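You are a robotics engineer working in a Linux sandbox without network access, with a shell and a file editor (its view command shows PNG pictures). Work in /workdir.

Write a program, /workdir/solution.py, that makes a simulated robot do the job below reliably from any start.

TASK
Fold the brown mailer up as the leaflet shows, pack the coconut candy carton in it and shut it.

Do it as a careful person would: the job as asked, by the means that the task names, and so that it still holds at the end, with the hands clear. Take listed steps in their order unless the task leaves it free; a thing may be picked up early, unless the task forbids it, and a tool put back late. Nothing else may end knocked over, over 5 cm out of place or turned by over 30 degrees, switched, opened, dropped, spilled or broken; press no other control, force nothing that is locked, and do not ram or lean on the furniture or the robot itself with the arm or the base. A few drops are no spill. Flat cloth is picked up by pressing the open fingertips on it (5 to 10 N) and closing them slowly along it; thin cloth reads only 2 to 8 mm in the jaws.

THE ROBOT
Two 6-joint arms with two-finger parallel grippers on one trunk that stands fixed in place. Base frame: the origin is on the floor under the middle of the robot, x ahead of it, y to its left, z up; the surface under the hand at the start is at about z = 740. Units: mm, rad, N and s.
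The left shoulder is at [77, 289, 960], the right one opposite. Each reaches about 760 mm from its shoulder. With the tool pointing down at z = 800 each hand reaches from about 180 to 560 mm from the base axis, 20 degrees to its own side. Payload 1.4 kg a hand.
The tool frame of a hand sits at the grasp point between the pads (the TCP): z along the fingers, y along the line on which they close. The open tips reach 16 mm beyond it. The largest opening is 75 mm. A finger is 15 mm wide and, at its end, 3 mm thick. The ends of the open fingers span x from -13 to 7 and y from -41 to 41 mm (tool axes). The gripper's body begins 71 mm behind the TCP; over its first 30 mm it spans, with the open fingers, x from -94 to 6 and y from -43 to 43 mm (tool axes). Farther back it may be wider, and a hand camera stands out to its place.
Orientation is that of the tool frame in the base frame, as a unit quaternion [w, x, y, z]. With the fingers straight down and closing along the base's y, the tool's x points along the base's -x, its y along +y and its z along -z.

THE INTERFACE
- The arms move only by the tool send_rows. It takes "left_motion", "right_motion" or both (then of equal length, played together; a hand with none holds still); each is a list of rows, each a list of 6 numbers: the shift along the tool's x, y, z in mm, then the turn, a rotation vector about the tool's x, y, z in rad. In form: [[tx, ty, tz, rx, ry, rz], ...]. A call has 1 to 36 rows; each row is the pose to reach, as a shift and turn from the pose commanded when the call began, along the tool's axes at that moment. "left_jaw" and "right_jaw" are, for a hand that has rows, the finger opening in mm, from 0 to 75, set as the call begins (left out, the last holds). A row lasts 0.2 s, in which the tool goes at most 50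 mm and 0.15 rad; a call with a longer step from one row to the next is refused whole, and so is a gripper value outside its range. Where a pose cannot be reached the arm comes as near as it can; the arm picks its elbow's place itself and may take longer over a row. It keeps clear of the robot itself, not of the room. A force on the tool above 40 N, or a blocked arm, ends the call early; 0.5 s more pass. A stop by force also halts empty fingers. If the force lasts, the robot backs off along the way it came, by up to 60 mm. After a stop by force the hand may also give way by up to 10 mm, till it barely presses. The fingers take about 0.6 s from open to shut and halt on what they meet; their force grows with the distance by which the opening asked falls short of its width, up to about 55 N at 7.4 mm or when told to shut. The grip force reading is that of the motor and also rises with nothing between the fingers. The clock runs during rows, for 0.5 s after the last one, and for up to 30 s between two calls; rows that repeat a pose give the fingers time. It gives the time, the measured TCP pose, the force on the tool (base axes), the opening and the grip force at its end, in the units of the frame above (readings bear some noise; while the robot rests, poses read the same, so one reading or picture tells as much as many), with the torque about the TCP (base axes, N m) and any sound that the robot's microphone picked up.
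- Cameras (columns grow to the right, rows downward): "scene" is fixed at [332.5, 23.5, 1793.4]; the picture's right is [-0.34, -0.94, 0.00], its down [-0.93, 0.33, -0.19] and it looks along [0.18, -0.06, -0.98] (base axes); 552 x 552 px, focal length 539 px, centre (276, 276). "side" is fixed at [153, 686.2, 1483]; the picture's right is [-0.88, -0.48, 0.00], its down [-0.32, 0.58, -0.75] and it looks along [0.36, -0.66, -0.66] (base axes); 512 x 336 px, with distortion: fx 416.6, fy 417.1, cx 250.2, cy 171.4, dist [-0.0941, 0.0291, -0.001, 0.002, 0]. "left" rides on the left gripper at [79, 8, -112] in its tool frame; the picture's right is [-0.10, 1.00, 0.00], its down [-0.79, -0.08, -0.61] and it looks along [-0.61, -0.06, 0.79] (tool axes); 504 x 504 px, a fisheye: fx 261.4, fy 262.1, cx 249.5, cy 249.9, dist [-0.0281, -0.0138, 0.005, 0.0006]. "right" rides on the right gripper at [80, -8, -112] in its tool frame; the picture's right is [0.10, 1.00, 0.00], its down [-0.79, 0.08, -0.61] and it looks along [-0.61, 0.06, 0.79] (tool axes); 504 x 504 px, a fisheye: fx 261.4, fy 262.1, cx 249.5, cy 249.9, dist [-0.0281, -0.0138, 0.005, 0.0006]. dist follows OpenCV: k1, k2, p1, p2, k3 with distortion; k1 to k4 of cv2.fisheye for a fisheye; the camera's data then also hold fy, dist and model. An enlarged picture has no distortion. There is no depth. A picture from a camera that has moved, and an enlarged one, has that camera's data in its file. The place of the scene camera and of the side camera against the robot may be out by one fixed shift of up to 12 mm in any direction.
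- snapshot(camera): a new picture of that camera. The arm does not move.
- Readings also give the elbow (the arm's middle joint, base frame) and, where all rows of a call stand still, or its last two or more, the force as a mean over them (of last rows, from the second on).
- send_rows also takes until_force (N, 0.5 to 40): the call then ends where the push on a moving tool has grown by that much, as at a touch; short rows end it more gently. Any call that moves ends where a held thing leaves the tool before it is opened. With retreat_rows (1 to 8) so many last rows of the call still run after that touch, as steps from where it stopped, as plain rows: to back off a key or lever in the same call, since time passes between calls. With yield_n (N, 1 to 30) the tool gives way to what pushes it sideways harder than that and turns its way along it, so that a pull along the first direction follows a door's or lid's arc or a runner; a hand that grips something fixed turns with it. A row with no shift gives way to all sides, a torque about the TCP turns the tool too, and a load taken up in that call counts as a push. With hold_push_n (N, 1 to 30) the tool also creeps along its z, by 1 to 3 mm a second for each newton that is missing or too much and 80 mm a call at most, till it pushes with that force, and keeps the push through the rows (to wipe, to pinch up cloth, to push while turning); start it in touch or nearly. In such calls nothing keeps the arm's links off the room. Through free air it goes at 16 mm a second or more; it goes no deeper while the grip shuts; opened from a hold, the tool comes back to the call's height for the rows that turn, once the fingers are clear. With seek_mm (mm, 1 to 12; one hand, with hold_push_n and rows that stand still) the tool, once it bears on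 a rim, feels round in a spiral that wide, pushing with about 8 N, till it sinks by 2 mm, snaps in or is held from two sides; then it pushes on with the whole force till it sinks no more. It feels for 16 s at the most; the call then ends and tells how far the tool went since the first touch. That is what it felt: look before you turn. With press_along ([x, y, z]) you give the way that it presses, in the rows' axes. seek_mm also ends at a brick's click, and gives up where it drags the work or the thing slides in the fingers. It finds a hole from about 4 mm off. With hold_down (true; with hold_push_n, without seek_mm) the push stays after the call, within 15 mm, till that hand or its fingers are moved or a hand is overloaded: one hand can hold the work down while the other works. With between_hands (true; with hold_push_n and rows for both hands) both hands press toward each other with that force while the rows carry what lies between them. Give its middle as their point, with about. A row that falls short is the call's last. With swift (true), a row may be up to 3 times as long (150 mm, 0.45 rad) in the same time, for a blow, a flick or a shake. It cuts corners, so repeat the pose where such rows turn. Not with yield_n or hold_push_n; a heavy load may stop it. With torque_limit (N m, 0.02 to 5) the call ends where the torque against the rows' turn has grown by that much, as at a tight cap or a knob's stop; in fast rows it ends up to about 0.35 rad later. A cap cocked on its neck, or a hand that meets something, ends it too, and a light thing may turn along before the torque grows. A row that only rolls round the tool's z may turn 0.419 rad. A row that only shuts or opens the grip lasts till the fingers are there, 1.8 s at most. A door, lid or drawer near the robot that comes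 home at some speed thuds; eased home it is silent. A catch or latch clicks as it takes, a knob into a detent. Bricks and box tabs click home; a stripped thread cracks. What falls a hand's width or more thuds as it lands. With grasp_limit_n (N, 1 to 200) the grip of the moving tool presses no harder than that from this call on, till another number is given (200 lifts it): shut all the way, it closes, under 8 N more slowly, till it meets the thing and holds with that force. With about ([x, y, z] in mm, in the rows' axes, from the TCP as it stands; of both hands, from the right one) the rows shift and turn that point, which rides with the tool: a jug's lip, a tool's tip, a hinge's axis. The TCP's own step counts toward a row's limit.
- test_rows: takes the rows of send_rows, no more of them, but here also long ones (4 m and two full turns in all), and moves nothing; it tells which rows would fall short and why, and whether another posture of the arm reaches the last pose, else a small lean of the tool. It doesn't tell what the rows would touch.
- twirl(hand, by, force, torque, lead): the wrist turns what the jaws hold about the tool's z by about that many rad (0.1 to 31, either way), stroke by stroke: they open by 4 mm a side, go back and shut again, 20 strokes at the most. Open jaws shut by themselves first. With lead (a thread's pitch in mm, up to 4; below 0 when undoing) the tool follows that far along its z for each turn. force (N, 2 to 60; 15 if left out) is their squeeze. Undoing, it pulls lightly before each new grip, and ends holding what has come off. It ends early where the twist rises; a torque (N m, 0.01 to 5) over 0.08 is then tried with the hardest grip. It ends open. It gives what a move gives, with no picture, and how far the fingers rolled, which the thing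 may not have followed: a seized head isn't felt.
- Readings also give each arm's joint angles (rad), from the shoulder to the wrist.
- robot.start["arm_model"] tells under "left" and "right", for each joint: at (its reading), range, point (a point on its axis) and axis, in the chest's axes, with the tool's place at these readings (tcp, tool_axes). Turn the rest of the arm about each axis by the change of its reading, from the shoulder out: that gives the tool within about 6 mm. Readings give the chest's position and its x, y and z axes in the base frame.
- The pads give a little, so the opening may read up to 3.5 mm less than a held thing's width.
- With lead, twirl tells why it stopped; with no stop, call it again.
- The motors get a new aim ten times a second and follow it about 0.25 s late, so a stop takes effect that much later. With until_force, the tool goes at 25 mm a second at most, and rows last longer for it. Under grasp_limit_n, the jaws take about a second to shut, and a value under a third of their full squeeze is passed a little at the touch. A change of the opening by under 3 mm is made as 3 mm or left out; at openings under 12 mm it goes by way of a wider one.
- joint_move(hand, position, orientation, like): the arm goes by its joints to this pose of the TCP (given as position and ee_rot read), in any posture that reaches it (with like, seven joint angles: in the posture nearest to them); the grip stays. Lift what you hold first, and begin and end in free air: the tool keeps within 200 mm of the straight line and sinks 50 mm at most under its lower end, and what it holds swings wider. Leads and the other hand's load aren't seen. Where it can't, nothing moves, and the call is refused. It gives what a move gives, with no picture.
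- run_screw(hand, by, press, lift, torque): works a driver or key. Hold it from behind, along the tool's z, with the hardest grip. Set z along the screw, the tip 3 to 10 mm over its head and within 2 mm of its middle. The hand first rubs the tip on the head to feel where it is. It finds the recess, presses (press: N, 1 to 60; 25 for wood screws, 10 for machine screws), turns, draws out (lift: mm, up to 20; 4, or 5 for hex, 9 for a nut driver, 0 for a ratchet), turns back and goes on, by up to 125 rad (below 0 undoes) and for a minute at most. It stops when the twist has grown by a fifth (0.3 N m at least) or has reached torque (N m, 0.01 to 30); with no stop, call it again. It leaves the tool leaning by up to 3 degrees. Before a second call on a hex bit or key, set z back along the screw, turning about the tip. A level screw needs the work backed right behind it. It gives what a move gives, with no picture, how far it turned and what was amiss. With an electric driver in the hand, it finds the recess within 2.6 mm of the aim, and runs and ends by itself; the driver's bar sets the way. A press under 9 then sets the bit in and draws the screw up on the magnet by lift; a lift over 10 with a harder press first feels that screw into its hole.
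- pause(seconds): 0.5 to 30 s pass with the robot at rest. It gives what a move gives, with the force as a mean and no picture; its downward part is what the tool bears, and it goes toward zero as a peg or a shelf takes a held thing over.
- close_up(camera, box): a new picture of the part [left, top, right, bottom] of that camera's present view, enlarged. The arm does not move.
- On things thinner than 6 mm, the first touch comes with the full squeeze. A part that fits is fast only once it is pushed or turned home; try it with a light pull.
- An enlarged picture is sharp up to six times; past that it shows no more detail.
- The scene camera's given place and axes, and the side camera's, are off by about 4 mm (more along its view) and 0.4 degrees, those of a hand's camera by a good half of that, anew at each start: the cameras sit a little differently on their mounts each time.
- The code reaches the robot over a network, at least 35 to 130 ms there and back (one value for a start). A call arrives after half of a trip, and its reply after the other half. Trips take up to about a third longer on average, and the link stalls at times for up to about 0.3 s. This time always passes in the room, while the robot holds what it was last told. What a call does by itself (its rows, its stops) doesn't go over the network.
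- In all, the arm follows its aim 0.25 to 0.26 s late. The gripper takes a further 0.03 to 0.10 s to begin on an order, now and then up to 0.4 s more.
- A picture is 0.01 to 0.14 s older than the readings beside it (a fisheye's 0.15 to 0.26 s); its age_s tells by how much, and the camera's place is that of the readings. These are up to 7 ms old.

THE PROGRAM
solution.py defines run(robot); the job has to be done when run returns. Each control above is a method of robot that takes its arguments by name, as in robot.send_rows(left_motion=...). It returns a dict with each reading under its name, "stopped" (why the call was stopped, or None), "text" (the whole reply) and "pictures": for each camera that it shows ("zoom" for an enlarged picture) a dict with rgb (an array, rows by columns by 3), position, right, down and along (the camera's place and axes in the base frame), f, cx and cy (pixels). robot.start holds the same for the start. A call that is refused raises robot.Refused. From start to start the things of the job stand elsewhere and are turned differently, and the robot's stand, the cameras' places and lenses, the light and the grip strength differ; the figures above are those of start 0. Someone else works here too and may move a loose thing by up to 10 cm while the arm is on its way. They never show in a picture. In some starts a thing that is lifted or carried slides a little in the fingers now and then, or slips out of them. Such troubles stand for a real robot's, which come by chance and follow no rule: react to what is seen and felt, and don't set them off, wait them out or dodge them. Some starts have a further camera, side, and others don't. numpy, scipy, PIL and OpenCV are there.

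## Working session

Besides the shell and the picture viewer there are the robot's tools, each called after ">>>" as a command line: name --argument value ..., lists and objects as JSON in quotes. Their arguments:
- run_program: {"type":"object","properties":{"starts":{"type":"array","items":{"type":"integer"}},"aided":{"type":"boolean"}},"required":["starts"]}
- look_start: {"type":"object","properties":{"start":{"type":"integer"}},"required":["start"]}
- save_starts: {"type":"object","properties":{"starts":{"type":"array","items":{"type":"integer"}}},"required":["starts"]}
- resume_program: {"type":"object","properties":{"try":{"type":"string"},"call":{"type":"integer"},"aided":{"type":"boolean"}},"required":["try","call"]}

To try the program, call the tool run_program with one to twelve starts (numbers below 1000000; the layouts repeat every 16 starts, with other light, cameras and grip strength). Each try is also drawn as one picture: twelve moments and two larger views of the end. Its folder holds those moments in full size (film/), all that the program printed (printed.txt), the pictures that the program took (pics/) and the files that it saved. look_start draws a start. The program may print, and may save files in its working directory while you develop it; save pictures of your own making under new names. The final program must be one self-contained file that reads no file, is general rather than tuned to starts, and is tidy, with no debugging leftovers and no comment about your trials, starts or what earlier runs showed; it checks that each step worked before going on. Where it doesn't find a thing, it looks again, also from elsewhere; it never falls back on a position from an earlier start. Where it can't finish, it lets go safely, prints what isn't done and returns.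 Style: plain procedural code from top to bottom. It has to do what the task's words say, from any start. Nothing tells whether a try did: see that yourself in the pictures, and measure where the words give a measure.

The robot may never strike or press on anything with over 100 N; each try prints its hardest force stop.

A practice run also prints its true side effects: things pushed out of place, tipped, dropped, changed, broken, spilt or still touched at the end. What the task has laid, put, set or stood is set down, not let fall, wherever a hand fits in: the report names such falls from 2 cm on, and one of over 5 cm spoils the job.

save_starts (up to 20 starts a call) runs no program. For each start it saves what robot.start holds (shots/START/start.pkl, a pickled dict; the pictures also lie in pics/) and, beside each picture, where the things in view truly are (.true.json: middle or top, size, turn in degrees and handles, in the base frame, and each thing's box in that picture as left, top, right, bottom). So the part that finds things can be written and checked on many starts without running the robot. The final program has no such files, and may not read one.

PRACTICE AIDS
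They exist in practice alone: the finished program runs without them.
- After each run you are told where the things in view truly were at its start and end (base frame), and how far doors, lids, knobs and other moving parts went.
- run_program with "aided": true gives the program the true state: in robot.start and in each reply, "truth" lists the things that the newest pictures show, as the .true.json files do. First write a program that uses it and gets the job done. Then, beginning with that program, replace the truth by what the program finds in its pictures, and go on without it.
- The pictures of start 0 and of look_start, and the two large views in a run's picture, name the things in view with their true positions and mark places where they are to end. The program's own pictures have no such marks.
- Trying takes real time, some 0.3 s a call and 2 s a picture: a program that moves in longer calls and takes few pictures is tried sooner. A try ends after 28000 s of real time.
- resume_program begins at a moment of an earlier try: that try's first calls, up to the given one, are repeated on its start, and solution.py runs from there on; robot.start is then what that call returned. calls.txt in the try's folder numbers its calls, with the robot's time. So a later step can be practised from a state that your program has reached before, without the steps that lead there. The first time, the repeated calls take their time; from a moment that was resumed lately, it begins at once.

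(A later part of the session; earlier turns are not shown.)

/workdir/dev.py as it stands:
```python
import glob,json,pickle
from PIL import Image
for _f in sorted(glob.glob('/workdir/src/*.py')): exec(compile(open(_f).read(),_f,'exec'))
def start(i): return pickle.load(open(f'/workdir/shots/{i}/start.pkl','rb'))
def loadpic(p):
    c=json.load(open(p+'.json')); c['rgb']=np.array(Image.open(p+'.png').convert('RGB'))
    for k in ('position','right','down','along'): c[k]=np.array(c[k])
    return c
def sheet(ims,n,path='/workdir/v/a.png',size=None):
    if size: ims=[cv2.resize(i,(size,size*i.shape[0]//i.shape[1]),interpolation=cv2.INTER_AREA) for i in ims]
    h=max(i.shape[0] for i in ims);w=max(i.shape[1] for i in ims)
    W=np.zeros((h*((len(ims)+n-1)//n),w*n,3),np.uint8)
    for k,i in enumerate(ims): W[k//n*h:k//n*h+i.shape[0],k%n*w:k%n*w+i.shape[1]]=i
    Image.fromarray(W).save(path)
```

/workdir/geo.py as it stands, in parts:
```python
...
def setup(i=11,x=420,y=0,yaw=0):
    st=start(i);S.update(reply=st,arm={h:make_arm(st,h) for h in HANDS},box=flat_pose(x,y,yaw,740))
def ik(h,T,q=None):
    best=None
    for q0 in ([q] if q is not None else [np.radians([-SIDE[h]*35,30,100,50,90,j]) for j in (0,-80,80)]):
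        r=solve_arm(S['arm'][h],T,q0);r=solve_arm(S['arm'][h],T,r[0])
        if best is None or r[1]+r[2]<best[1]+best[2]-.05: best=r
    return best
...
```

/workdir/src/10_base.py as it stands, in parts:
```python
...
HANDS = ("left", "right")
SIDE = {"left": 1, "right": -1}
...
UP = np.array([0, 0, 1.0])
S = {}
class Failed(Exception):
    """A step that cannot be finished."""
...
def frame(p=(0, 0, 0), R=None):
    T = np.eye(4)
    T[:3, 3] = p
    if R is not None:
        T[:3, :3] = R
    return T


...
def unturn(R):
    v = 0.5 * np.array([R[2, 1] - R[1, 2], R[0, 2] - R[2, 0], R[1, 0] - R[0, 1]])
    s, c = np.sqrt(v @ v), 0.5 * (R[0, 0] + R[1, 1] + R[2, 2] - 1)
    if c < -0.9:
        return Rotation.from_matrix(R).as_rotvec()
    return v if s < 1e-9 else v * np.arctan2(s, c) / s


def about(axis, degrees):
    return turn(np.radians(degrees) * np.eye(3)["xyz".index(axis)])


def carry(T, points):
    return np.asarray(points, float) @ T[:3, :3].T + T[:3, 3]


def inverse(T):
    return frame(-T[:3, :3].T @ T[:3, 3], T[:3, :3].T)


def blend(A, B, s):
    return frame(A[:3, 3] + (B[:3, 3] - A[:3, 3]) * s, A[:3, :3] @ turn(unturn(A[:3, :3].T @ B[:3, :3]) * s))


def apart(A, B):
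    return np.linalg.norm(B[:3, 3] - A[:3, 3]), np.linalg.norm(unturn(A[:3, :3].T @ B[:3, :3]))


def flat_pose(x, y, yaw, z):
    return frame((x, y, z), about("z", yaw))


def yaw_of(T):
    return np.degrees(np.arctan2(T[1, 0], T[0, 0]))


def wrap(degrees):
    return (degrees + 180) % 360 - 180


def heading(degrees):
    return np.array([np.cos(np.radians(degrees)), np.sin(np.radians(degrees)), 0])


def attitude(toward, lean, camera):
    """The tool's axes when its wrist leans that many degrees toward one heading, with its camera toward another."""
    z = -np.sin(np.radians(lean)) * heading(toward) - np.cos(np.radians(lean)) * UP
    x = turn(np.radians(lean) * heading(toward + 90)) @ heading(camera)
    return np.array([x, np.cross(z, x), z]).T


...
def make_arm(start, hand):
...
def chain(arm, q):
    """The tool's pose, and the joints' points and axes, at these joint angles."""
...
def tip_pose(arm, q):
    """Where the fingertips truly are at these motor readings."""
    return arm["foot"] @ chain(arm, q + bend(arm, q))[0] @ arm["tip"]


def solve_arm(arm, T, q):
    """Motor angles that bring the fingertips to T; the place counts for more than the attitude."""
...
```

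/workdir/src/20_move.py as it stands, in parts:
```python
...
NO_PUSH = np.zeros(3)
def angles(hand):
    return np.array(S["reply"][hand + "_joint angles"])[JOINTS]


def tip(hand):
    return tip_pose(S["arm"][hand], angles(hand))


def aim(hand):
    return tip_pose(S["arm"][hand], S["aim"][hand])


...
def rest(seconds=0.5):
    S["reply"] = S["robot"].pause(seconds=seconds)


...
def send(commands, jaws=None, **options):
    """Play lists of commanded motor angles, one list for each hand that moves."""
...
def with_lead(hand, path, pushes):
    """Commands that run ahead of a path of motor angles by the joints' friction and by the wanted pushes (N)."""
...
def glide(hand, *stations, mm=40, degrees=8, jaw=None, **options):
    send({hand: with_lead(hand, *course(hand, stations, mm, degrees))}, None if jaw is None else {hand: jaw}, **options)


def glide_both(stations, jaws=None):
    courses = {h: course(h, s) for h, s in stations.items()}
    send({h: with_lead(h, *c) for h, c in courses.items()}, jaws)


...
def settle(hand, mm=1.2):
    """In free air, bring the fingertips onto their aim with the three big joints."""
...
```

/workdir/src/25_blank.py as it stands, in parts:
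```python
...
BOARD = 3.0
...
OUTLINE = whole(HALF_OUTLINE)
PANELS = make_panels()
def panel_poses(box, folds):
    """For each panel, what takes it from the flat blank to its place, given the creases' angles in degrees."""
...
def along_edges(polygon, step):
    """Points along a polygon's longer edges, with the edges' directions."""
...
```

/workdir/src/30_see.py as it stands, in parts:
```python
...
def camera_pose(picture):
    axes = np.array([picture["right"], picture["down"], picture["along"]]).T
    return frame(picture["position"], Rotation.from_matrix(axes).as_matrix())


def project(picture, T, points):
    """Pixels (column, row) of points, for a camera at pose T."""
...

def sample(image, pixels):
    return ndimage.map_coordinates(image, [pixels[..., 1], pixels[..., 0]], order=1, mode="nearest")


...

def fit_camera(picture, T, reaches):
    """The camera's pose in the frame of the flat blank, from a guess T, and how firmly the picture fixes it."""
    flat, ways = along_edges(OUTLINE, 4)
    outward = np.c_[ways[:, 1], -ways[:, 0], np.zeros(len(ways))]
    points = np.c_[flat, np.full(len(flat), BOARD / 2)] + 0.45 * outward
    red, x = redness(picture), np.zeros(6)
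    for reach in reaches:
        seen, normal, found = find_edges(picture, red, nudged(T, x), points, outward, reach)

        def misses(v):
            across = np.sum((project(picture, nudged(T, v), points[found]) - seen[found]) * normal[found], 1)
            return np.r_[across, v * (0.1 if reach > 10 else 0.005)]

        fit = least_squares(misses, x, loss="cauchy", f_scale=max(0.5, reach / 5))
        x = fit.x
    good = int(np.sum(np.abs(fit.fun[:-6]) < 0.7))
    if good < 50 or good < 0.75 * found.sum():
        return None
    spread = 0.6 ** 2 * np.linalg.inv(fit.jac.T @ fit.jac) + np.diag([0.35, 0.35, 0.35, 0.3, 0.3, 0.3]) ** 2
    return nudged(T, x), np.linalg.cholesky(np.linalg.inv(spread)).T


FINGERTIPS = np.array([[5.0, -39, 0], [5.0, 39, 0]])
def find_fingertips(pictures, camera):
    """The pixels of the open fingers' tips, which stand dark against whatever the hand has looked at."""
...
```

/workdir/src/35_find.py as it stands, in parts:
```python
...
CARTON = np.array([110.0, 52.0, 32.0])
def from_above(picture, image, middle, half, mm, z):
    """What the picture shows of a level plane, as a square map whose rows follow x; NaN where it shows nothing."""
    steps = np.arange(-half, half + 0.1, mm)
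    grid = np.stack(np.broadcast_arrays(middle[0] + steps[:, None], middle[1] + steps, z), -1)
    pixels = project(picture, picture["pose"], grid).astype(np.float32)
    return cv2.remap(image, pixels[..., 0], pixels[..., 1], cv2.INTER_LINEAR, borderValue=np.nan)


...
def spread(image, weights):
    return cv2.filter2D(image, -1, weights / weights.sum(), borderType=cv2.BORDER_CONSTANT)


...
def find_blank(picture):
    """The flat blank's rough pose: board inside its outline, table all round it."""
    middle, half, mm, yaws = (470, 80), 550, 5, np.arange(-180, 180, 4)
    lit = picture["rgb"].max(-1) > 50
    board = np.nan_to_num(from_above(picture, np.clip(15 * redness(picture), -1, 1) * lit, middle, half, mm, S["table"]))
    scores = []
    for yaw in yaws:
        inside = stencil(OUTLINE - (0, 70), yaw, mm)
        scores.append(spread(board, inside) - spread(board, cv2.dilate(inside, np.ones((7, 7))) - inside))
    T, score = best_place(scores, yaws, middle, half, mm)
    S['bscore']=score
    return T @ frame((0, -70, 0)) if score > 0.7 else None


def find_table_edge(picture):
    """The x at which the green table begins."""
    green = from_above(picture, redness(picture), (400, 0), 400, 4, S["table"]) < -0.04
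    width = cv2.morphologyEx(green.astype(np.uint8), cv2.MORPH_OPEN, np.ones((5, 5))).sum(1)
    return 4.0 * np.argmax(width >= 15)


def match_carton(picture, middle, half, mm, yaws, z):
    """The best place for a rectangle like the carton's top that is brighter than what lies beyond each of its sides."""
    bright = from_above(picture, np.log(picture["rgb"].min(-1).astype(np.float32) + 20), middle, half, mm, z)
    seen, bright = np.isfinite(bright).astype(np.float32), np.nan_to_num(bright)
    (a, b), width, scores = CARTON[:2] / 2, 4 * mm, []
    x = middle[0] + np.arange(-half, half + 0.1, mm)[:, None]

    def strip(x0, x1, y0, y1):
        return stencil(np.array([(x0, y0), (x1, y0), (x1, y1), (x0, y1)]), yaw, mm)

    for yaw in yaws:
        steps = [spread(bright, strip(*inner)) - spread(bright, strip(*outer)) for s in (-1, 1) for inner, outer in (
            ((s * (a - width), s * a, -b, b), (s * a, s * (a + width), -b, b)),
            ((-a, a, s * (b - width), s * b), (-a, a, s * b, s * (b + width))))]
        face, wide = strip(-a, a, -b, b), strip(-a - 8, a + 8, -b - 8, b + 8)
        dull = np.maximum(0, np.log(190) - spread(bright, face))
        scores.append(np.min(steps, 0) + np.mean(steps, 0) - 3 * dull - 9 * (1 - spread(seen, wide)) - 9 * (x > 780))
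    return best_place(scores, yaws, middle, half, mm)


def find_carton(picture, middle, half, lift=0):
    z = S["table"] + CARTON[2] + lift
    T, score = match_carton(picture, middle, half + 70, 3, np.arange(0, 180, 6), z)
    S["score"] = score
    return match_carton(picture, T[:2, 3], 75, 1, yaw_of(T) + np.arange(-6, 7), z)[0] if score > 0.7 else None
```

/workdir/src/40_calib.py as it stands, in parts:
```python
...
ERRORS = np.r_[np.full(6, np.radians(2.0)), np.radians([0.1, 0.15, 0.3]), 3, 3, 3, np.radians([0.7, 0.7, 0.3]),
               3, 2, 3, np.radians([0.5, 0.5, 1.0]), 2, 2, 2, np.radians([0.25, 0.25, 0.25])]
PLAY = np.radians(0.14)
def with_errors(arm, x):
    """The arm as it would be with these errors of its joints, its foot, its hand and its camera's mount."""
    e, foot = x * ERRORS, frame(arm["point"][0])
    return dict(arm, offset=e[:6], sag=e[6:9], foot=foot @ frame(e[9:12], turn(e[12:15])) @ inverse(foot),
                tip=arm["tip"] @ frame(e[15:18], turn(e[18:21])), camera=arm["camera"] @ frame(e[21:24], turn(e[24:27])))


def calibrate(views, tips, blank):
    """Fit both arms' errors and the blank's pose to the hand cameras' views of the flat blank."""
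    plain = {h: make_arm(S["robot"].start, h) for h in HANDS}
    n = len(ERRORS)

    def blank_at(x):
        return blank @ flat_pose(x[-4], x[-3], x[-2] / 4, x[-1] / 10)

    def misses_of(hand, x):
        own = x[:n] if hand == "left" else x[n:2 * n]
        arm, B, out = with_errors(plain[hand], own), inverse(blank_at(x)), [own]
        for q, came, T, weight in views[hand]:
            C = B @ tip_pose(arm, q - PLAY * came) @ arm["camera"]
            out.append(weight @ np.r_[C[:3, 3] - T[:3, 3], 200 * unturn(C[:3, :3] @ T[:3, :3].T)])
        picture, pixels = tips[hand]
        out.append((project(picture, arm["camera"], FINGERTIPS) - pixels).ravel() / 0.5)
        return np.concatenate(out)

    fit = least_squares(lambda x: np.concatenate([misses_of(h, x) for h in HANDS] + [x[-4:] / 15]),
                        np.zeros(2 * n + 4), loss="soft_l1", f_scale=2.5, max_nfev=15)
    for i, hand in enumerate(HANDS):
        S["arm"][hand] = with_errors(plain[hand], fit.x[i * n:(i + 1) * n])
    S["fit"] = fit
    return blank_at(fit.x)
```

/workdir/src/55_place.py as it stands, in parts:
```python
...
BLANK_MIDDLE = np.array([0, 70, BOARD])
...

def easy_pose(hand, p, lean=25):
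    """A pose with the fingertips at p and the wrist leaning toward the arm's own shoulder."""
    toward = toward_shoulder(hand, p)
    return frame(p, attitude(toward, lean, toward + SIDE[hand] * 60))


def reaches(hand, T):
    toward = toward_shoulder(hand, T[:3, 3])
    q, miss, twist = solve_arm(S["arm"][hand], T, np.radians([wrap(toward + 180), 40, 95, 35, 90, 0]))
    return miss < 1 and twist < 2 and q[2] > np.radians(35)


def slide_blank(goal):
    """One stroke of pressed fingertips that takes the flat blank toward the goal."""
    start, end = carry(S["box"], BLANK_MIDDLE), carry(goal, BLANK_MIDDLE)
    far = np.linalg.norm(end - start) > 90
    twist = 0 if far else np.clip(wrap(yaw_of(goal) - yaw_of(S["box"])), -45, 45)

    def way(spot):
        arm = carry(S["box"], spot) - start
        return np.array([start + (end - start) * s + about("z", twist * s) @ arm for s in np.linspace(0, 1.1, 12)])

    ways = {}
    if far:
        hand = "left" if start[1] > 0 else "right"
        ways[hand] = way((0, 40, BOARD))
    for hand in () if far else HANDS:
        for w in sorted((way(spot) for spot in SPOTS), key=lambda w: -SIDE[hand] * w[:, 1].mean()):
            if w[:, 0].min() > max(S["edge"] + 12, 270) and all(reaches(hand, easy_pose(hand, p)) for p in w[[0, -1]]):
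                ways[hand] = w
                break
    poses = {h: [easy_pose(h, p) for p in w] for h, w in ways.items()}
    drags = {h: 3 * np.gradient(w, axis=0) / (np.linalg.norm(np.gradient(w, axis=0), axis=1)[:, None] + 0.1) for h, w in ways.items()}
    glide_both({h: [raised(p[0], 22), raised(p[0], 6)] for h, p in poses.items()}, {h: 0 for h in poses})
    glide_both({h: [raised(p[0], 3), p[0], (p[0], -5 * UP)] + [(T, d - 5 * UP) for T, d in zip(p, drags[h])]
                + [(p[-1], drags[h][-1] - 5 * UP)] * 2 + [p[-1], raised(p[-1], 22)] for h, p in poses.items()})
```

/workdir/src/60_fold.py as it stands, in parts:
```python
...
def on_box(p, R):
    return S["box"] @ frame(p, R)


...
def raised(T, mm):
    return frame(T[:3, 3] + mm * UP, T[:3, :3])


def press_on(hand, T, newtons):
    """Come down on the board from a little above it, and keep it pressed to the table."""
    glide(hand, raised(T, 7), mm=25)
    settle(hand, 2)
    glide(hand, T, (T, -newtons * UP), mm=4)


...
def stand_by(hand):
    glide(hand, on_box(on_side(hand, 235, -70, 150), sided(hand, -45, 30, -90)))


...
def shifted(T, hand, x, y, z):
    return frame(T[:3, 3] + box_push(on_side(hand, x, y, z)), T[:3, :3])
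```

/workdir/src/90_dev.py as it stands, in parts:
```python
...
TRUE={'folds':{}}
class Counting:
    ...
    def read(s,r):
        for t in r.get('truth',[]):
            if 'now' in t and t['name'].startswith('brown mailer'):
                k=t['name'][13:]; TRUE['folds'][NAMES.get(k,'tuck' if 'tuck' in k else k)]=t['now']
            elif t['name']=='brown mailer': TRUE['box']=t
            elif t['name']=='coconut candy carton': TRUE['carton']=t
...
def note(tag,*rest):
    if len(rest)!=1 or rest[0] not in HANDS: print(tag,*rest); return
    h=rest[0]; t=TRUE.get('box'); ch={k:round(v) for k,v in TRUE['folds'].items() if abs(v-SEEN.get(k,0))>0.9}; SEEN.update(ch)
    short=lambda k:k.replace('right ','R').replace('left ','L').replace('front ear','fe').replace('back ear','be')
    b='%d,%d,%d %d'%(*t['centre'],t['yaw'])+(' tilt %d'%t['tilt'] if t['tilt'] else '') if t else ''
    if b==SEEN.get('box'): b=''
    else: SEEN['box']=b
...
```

```bash
cd /workdir && python - <<'E'
import re
def sub(f,a,b):
    s=open(f).read(); assert a in s,(f,a); open(f,'w').write(s.replace(a,b))
sub('src/35_find.py',"""    return cv2.remap(image, pixels[..., 0], pixels[..., 1], cv2.INTER_LINEAR, borderValue=np.nan)""",
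"""    shown = cv2.remap(image, pixels[..., 0], pixels[..., 1], cv2.INTER_LINEAR, borderValue=np.nan)
    return np.where(behind_arms(picture, grid), np.float32(np.nan), shown)""")
sub('src/35_find.py',"- 9 * (1 - spread(seen, wide)) - 9 * (x > 780))","- 9 * (1 - spread(seen, wide)) - 9 * (abs(x - 490) > 290))")
sub('src/35_find.py',"""    seen, bright = np.isfinite(bright).astype(np.float32), np.nan_to_num(bright)
""","""    seen, bright = np.isfinite(bright).astype(np.float32), np.nan_to_num(bright)
""")
sub('src/35_find.py',"""        steps = [spread(bright, strip(*inner)) - spread(bright, strip(*outer)) for""","""        steps = [mean(strip(*inner)) - mean(strip(*outer)) for""")
sub('src/35_find.py',"""    for yaw in yaws:
        steps =""","""    def mean(weights):
        return spread(bright, weights) / (spread(seen, weights) + 1e-3)

    for yaw in yaws:
        steps =""")
sub('src/35_find.py',"np.log(190) - spread(bright, face))","np.log(190) - mean(face))")
sub('src/35_find.py',"- 9 * (1 - spread(seen, wide))","- 9 * np.maximum(0, 0.9 - spread(seen, wide))")
sub('src/35_find.py',"""S['bscore']=score
    ""","")
sub('src/35_find.py',"""    S["score"] = score
""","""    note("carton score %.2f" % score)
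""")
sub('src/30_see.py',"""def sample(""","""HAND_BALLS = np.array([(x, y, -96, 33) for x in (-70, -18) for y in (-20, 20)] + [(-44, 0, z, 40) for z in (-135, -170, -205)])
FINGER_BALLS = np.array([(0, 2, -4, 8), (-4, 3, -14, 12), (-11, 4, -27, 17), (-22, 5, -44, 24), (-35, 6, -62, 30)])
CAMERA_BALLS = np.array([(80, 0, -128, 24), (55, 0, -142, 14), (30, 0, -153, 14), (5, 0, -164, 14)])


def arm_balls(hand, T, own):
    \"\"\"Balls (x, y, z, radius) that cover a hand at T; unless its own camera asks, also the arm and that camera.\"\"\"
    fingers = FINGER_BALLS + (0, S["reply"][hand + "_finger_gap"] / 2, 0, 0)
    balls = np.vstack([HAND_BALLS, fingers, fingers * (1, -1, 1, 1)] + [CAMERA_BALLS] * (not own))
    balls = np.c_[carry(T, balls[:, :3]), balls[:, 3]]
    if own:
        return balls
    joints = chain(S["arm"][hand], angles(hand))[1]
    return np.vstack([balls] + [np.c_[np.linspace(joints[i], joints[i + 1], n), np.full(n, 48)] for i, n in ((1, 8), (2, 8), (3, 3))])


def behind_arms(picture, points):
    \"\"\"Which points the robot hides from the picture's camera.\"\"\"
    eye = picture["pose"][:3, 3]
    far = np.linalg.norm(points - eye, axis=-1)
    rays, hidden = (points - eye) / far[..., None], np.zeros(far.shape, bool)
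    for ball in picture["balls"]:
        along = rays @ (ball[:3] - eye)
        hidden |= (along > 0) & (along < far + ball[3]) & (np.sum((ball[:3] - eye) ** 2) - along ** 2 < ball[3] ** 2)
    return hidden


def camera_of(hand):
    arm = S["arm"][hand]
    return tip_pose(arm, angles(hand) - PLAY * S["lead"][hand]) @ arm["camera"]


def placed(picture, camera):
    \"\"\"The picture with its camera's true pose, and with where the arms were.\"\"\"
    pose = camera_of(camera) if camera in HANDS else S["scene"] @ camera_pose(picture)
    return dict(picture, pose=pose, balls=np.vstack([arm_balls(h, tip(h), h == camera) for h in HANDS]))


def look(camera):
    if camera in HANDS:
        rest()
    return placed(S["robot"].snapshot(camera=camera)["pictures"][camera], camera)


def look_closer(p, mm):
    \"\"\"The scene camera's enlarged picture of what lies within so many mm of a point; None where that is out of its view.\"\"\"
    whole = S["robot"].start["pictures"]["scene"]
    pose, size = S["scene"] @ camera_pose(whole), np.array(whole["rgb"].shape[1::-1])
    middle, half = project(whole, pose, p), mm * whole["f"] / np.linalg.norm(p - pose[:3, 3])
    low, high = np.clip(middle - half, 0, size), np.clip(middle + half, 0, size)
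    if (high - low).min() < half / 2:
        return None
    return placed(S["robot"].close_up(camera="scene", box=[int(v) for v in (*low, *high)])["pictures"]["zoom"], "scene")


def sample(""")
sub('src/20_move.py',"""def glide_both(""","""def swing(hand, q, jaw=None):
    \"\"\"Go by the joints to these angles, in free air.\"\"\"
    count = int(np.abs(q - S["aim"][hand]).max() / 0.11) + 1
    path = np.linspace(S["aim"][hand], q, count + 1)[1:]
    send({hand: with_lead(hand, path, [NO_PUSH] * count)}, None if jaw is None else {hand: jaw})


def toward_shoulder(hand, p):
    d = S["arm"][hand]["point"][0] - p
    return np.degrees(np.arctan2(d[1], d[0]))


def posture(hand, T, elbow=35):
    \"\"\"Motor angles that reach T with the elbow bent and the wrist clear of the trunk, or None.\"\"\"
    arm = S["arm"][hand]
    q, miss, twist = solve_arm(arm, T, np.radians([wrap(toward_shoulder(hand, T[:3, 3]) + 180), 40, 95, 35, 90, 0]))
    return q if miss < 1 and twist < 2 and q[2] > np.radians(elbow) and chain(arm, q)[1][3:5, 0].min() > 185 else None


def aside(hand):
    return posture(hand, frame((270, SIDE[hand] * 400, S["table"] + 210), attitude(180, 5, 180)))


def glide_both(""")
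s=open('src/55_place.py').read()
s=re.sub(r'def toward_shoulder.*?\n\n\n','',s,1,re.S); s=re.sub(r'def reaches.*?\n\n\n','',s,1,re.S)
s=s.replace("all(reaches(hand, easy_pose(hand, p)) for p in w[[0, -1]])","all(posture(hand, easy_pose(hand, p)) is not None for p in w[[0, -1]])")
s=s.replace("""    glide_both({h: [raised(p[0], 22), raised(p[0], 6)] for h, p in poses.items()}, {h: 0 for h in poses})
""","""    if len(poses) < 2 - far:
        raise Failed("the hands cannot both reach the blank")
    for hand in HANDS:
        if hand not in poses:
            swing(hand, aside(hand))
    glide_both({h: [raised(p[0], 40), raised(p[0], 6)] for h, p in poses.items()}, {h: 0 for h in poses})
""").replace("raised(p[-1], 22)] for h, p in poses.items()})","raised(p[-1], 40)] for h, p in poses.items()})")
s+='''

def place_blank():
    """Lay the blank before the robot, with its lid to the left."""
    goal = flat_pose(np.clip(S["edge"] + 85, 410, 450), 0, 0, S["table"])
    for _ in range(12):
        see_mailer("blank")
        if abs(wrap(yaw_of(S["box"]))) < 4 and np.linalg.norm(S["box"][:2, 3] - goal[:2, 3]) < 12:
            return
        slide_blank(goal)
        note("slid", "left")
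    raise Failed("the blank would not slide into place")
'''
open('src/55_place.py','w').write(s)
s=open('src/40_calib.py').read()
s=s[:s.index('def calibrate(')]+'''def fit_arms():
    """Fit both arms' errors, and each place where the blank has lain, to the hand cameras' views of it."""
    plain = {h: make_arm(S["robot"].start, h) for h in HANDS}
    n = len(ERRORS)

    def blank_at(x, k):
        own = x[2 * n + 1 + 3 * k:]
        return S["blanks"][k] @ flat_pose(15 * own[0], 15 * own[1], 4 * own[2], 2 * x[2 * n])

    def misses_of(hand, x):
        arm, out = with_errors(plain[hand], x[:n] if hand == "left" else x[n:2 * n]), []
        blanks = [inverse(blank_at(x, k)) for k in range(len(S["blanks"]))]
        for k, q, T, weight in S["views"][hand]:
            C = blanks[k] @ tip_pose(arm, q) @ arm["camera"]
            out.append(weight @ np.r_[C[:3, 3] - T[:3, 3], 200 * unturn(C[:3, :3] @ T[:3, :3].T)])
        picture, pixels = S["tips"][hand]
        out.append((project(picture, arm["camera"], FINGERTIPS) - pixels).ravel() / 0.5)
        return np.concatenate(out)

    fit = least_squares(lambda x: np.concatenate([misses_of(h, x) for h in HANDS] + [x]),
                        np.zeros(2 * n + 1 + 3 * len(S["blanks"])), loss="soft_l1", f_scale=2.5, max_nfev=15)
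    for i, hand in enumerate(HANDS):
        S["arm"][hand] = with_errors(plain[hand], fit.x[i * n:(i + 1) * n])
    S["box"] = blank_at(fit.x, len(S["blanks"]) - 1)
    S["table"] = S["box"][2, 3]
    note("calibrated %.2f" % np.sqrt(np.mean(fit.fun ** 2)), [len(v) for v in S["views"].values()], S["box"][:3, 3], round(yaw_of(S["box"]), 1), fit.x[:2 * n])
    return np.median(np.abs(fit.fun)) < 1.5


def viewpoints(hand, count):
    """A tour of postures, as varied as those of the work, from which the hand's camera sees much of the blank."""
    chance, found, picture = np.random.default_rng(len(S["blanks"])), [], S["robot"].start["pictures"][hand]
    outline = carry(S["box"], np.insert(along_edges(OUTLINE, 20)[0], 2, BOARD, 1))
    for _ in range(3000):
        p = chance.uniform((290, -90, 75), (min(S["edge"] + 290, 530), 270, 150)) * (1, SIDE[hand], 1) + S["table"] * UP
        toward = toward_shoulder(hand, p)
        T = frame(p, attitude(toward + chance.uniform(-75, 75), chance.uniform(0, 60), toward + chance.uniform(-105, 105)))
        view = {"pose": T @ S["arm"][hand]["camera"], "balls": arm_balls(hand, T, True)}
        seen = (np.abs(project(picture, view["pose"], outline) - 250) < 240).all(1) & ~behind_arms(view, outline)
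        q = posture(hand, T) if seen.mean() > 0.45 else None
        found += [] if q is None else [q]
        if len(found) == 4 * count:
            break
    chosen, tour = [S["aim"][hand]], [S["aim"][hand]]
    for _ in range(min(count, len(found))):
        chosen.append(max(found, key=lambda q: min(np.linalg.norm(q - c) for c in chosen)))
    while len(tour) < len(chosen):
        tour.append(min((q for q in chosen if not any(q is t for t in tour)), key=lambda q: np.abs(q - tour[-1]).max()))
    return tour[1:]


def view_blank(hand, count):
    """Look at the flat blank from that many postures, and keep where the camera was in each."""
    pictures, views = [], []
    swing(hand, S["aim"][hand], jaw=75)
    for q in viewpoints(hand, count):
        swing(hand, q)
        pictures.append(look(hand))
        fitted = fit_camera(pictures[-1], inverse(S["box"]) @ pictures[-1]["pose"], (30, 20, 12, 6, 3, 3))
        if fitted:
            views.append((len(S["blanks"]), angles(hand) - PLAY * S["lead"][hand], *fitted))
    swing(hand, aside(hand))
    S["tips"][hand] = pictures[0], find_fingertips(pictures, S["arm"][hand]["camera"])
    return views


def survey():
    """Find the flat blank with the scene camera; gives that camera's picture of it, and its pose against the blank."""
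    for _ in range(3):
        picture = look("scene")
        S["box"] = find_blank(picture)
        if S["box"] is not None:
            close = look_closer(carry(S["box"], BLANK_MIDDLE), 270)
            fitted = fit_camera(close, inverse(S["box"]) @ close["pose"], (20, 12, 6, 3, 3), 0.05)
            if fitted:
                S.setdefault("edge", find_table_edge(picture))
                return close, fitted[0]
        rest(2)
    raise Failed("the flat mailer was not found")


def calibrate(count):
    """Learn the errors of the arms and of the scene camera from the flat blank, which has to lie still meanwhile."""
    for hand in HANDS:
        swing(hand, aside(hand))
    after = survey()[1]
    for _ in range(3):
        before, blank = after, S["box"]
        views = {h: view_blank(h, count) for h in HANDS}
        picture, after = survey()
        corners = np.insert(OUTLINE, 2, 0, 1)
        moved = np.abs(project(picture, after, corners) - project(picture, before, corners)).max()
        note("moved %.1f" % moved)
        if moved > 4 or min(len(v) for v in views.values()) < count / 2:
            continue
        S["blanks"].append(blank)
        for hand in HANDS:
            S["views"][hand] += views[hand]
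        if fit_arms():
            S["scene"] = S["box"] @ after @ inverse(camera_pose(picture))
            return
    raise Failed("the arms could not be calibrated")
'''
open('src/40_calib.py','w').write(s)
sub('src/30_see.py',"def fit_camera(picture, T, reaches):","def fit_camera(picture, T, reaches, trust=0.005):")
sub('src/30_see.py',"(0.1 if reach > 10 else 0.005)","(0.1 if reach > 10 else trust)")
E
cat > src/50_carton.py <<'E'


# ---------------------------------------------------------------- the carton

CARTON_WEIGHT = 1.5 * UP


def search_carton():
    """Find the carton anywhere on the table: with the scene camera, else with the hands' cameras from high up."""
    carton = find_carton(look("scene"), (480, -80), 430)
    for hand, x, y in (("right", 380, -330), ("right", 400, -120), ("right", 520, -150), ("left", 500, 120), ("left", 380, 250)):
        if carton is not None:
            break
        swing(hand, posture(hand, easy_pose(hand, np.array([x, y, S["table"] + 270]), 30, 0)))
        carton = find_carton(look(hand), (480, -80), 430)
        swing(hand, aside(hand))
    if carton is None:
        raise Failed("the carton was not found")
    return carton


def grasp_of(carton, leans):
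    """The fingertips' pose against the carton for a grip across it that the right hand can reach, or None."""
    for lean in leans:
        for skew in (0, 12, -12):
            for end in sorted((0, 180), key=lambda e: abs(wrap(yaw_of(carton) + e - 180))):
                grasp = flat_pose(0, 0, end, 0) @ frame((0, 0, 15), attitude(skew, lean, skew))
                if all(posture("right", raised(carton @ grasp, z)) is not None for z in (0, 90)):
                    return end, lean, grasp
    return None


def drag_carton(carton):
    """Draw a carton that lies too far off toward the right shoulder, with the fingertips pressed on its top."""
    for hand, lean in [(h, a) for h in HANDS[::-1] for a in (35, 45, 55, 62)]:
        way = heading(toward_shoulder("right", carton[:3, 3]))
        p = carry(carton, (np.clip(70 * way @ carton[:3, 0] + 200 * (way @ carton[:3, 0]) ** 3, -35, 35), 0, CARTON[2]))
        if all(posture(hand, easy_pose(hand, p + z * UP, lean, 90), 27) is not None for z in (0, 35)):
            swing(hand, posture(hand, easy_pose(hand, p + 60 * way + 130 * UP, lean, 90), 20), jaw=0)
            T, end = easy_pose(hand, p, lean, 90), easy_pose(hand, p + 110 * way, lean, 90)
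            glide(hand, raised(T, 35))
            press_on(hand, T, 7)
            glide(hand, (T, 4 * way - 7 * UP), (end, 4 * way - 7 * UP), end, raised(end, 130), mm=12)
            swing(hand, aside(hand))
            return
    raise Failed("the carton lies out of reach")


def holds_carton():
    return CARTON[1] - 6 < S["reply"]["right_finger_gap"] < CARTON[1] + 4


def release_carton(jaw=75):
    T = aim("right")
    glide("right", T, T, T, jaw=jaw, grasp_limit_n=200)
    glide("right", raised(T, 90), mm=20)


def pick_carton(carton, leans):
    """Grip the carton, which was last seen at that pose. Gives its pose and the fingertips' pose against it."""
    for _ in range(8):
        chosen = grasp_of(carton, leans)
        if chosen is None:
            drag_carton(carton)
            carton = search_carton()
            continue
        end, lean, grasp = chosen
        swing("right", posture("right", raised(carton @ grasp, 90)), jaw=75)
        settle("right", 2)
        seen = find_carton(look("right"), carton[:2, 3], 130)
        note("carton", None if seen is None else seen[:3, 3], TRUE.get("carton"))
        if seen is None:
            swing("right", aside("right"))
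            carton = search_carton()
            continue
        seen = seen @ flat_pose(0, 0, 180 * (seen[:3, 0] @ carton[:3, 0] < 0), 0)
        moved, carton = apart(seen, carton), seen
        if moved[0] > 15 or moved[1] > 0.15:
            continue
        T = carton @ grasp
        glide("right", raised(T, 35))
        settle("right", 1.5)
        glide("right", T, mm=12)
        settle("right", 2)
        glide("right", *[T] * 6, jaw=0, grasp_limit_n=10)
        note("gripped %.1f" % S["reply"]["right_finger_gap"], "right")
        if holds_carton():
            skewed = flat_pose(0, 0, end, 0) @ frame((0, 0, 15), attitude(0, lean, 0))
            return T @ inverse(skewed), skewed
        release_carton()
    raise Failed("the carton could not be picked up")


def carry_carton(*poses):
    """Carry the carton through these fingertip poses; tells whether it is still in the fingers."""
    glide("right", *[(T, CARTON_WEIGHT) for T in poses], mm=20, degrees=5)
    return holds_carton()


def park_carton():
    """Put the carton down at the right, out of the way of the folding."""
    spot = flat_pose(np.clip(S["edge"] + 110, 350, 445), -430, 0, S["table"])
    carton = search_carton()
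    for _ in range(4):
        carton, grasp = pick_carton(carton, (0, 15, 30, 40, 48))
        goal = spot @ frame((0, 0, 15), about("z", 180 - yaw_of(grasp)) @ grasp[:3, :3])
        start = aim("right")
        via = frame((min(start[0, 3], goal[0, 3] + 60), start[1, 3], goal[2, 3]), blend(start, goal, 0.4)[:3, :3])
        if carry_carton(raised(start, 18), raised(via, 18), raised(goal, 18)):
            glide("right", raised(goal, -2), mm=5)
            release_carton()
            swing("right", aside("right"))
            return spot
        release_carton()
        swing("right", aside("right"))
        carton = search_carton()
    raise Failed("the carton keeps slipping out of the fingers")


def pack_carton(carton):
    for _ in range(4):
        carton, grasp = pick_carton(carton, (33, 20, 42))
        start, level = aim("right"), about("z", -90 - yaw_of(grasp)) @ grasp[:3, :3]
        level = about("z", 90) @ level

        def goal():
            return S["box"] @ frame((0, 2, 6), about("x", 7)) @ frame((0, 0, 15), level)

        wide = shifted(goal(), "right", 250, -30, 0)
        if carry_carton(raised(start, 15), frame((start[0, 3], start[1, 3] + 60, start[2, 3] + 15), blend(start, wide, 0.3)[:3, :3]), raised(wide, 12)):
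            see_mailer("carrying")
            if carry_carton(shifted(goal(), "right", 200, -20, 72), shifted(goal(), "right", 60, -15, 72), raised(goal(), 68)):
                settle("right", 2)
                carry_carton(raised(goal(), 10))
                settle("right", 2)
                glide("right", raised(goal(), -2), mm=5)
                release_carton(63)
                glide("right", shifted(goal(), "right", 100, -30, 110))
                stand_by("right")
                return
        release_carton()
        swing("right", aside("right"))
        carton = search_carton()
    raise Failed("the carton keeps slipping out of the fingers")
E
python - <<'E'
def sub(f,a,b):
    s=open(f).read(); assert a in s,(f,a); open(f,'w').write(s.replace(a,b))
sub('/workdir/src/55_place.py','def easy_pose(hand, p, lean=25):','def easy_pose(hand, p, lean=25, roll=60):')
sub('/workdir/src/55_place.py','toward + SIDE[hand] * 60))','toward + SIDE[hand] * roll))')
sub('/workdir/src/50_carton.py','''        start, level = aim("right"), about("z", -90 - yaw_of(grasp)) @ grasp[:3, :3]
        level = about("z", 90) @ level
''','''        start, level = aim("right"), about("z", -yaw_of(grasp)) @ grasp[:3, :3]
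''')
E
python - <<'E'
import sys; sys.path.insert(0,'/workdir')
from dev import *
for l in (0,33,48): print(yaw_of(frame(R=attitude(12,l,12))), yaw_of(flat_pose(0,0,180,0)@frame(R=attitude(0,l,0))))
E
```

```text
12.0 180.0
11.999999999999998 180.0
12.0 180.0<stdin>:106: DeprecationWarning: 'count' is passed as positional argument
```

```bash
cd /workdir && cat > c4.py <<'E'
from geo import *
setup(11,440,0,-90); S['table']=740; pic=start(11)['pictures']['right']; ims=[]
F1={'front':90,'back':85}; F2={'front':90,'back':88,'tuck':83,'lid':-6,**{h+' '+k:v for h in HANDS for k,v in (('front ear',90),('back ear',90),('outer',90),('top',90),('inner',0),('wing',60))}}
for p,a in (((235,-70,150),(-45,30,-90)),((215,-70,160),(-30,42,-45)),((190,-100,170),(-35,40,-35)),((200,-30,170),(-15,42,-15))):
  for F in (F1,F2):
    T=on_box(p,attitude(*a)); q=posture('right',T); C=T@S['arm']['right']['camera']; im=pic['rgb'].copy()//2+100
    for n,P in panel_poses(S['box'],F).items():
        o=PANELS[n][3]; o=np.concatenate([np.linspace(u,v,5) for u,v in zip(o,np.roll(o,-1,0))]); cv2.polylines(im,[project(pic,C,carry(P,np.c_[o,np.full(len(o),1.5)])).astype(np.int32)],True,(255,0,0),1)
    ims.append(im)
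  print(p,a,None if q is None else np.degrees(q).round(), chain(S['arm']['right'],ik('right',T)[0])[1][3:5].round().tolist())
sheet(ims,4,size=330)
E
python c4.py
```

```text
(235, -70, 150) (-45, 30, -90) [ -0.   1. 124.  33.  69.   4.] [[319.0, -302.0, 1132.0], [383.0, -303.0, 1078.0]]
(215, -70, 160) (-30, 42, -45) [  0.  -2. 128.  30.  55. -37.] [[304.0, -299.0, 1131.0], [371.0, -299.0, 1080.0]]
(190, -100, 170) (-35, 40, -35) [ 10. -14. 135.  28.  63. -37.] [[255.0, -265.0, 1142.0], [326.0, -252.0, 1098.0]]
(200, -30, 170) (-15, 42, -15) [  2.  10. 110.  44.  50. -67.] [[368.0, -287.0, 1146.0], [425.0, -285.0, 1085.0]]
```

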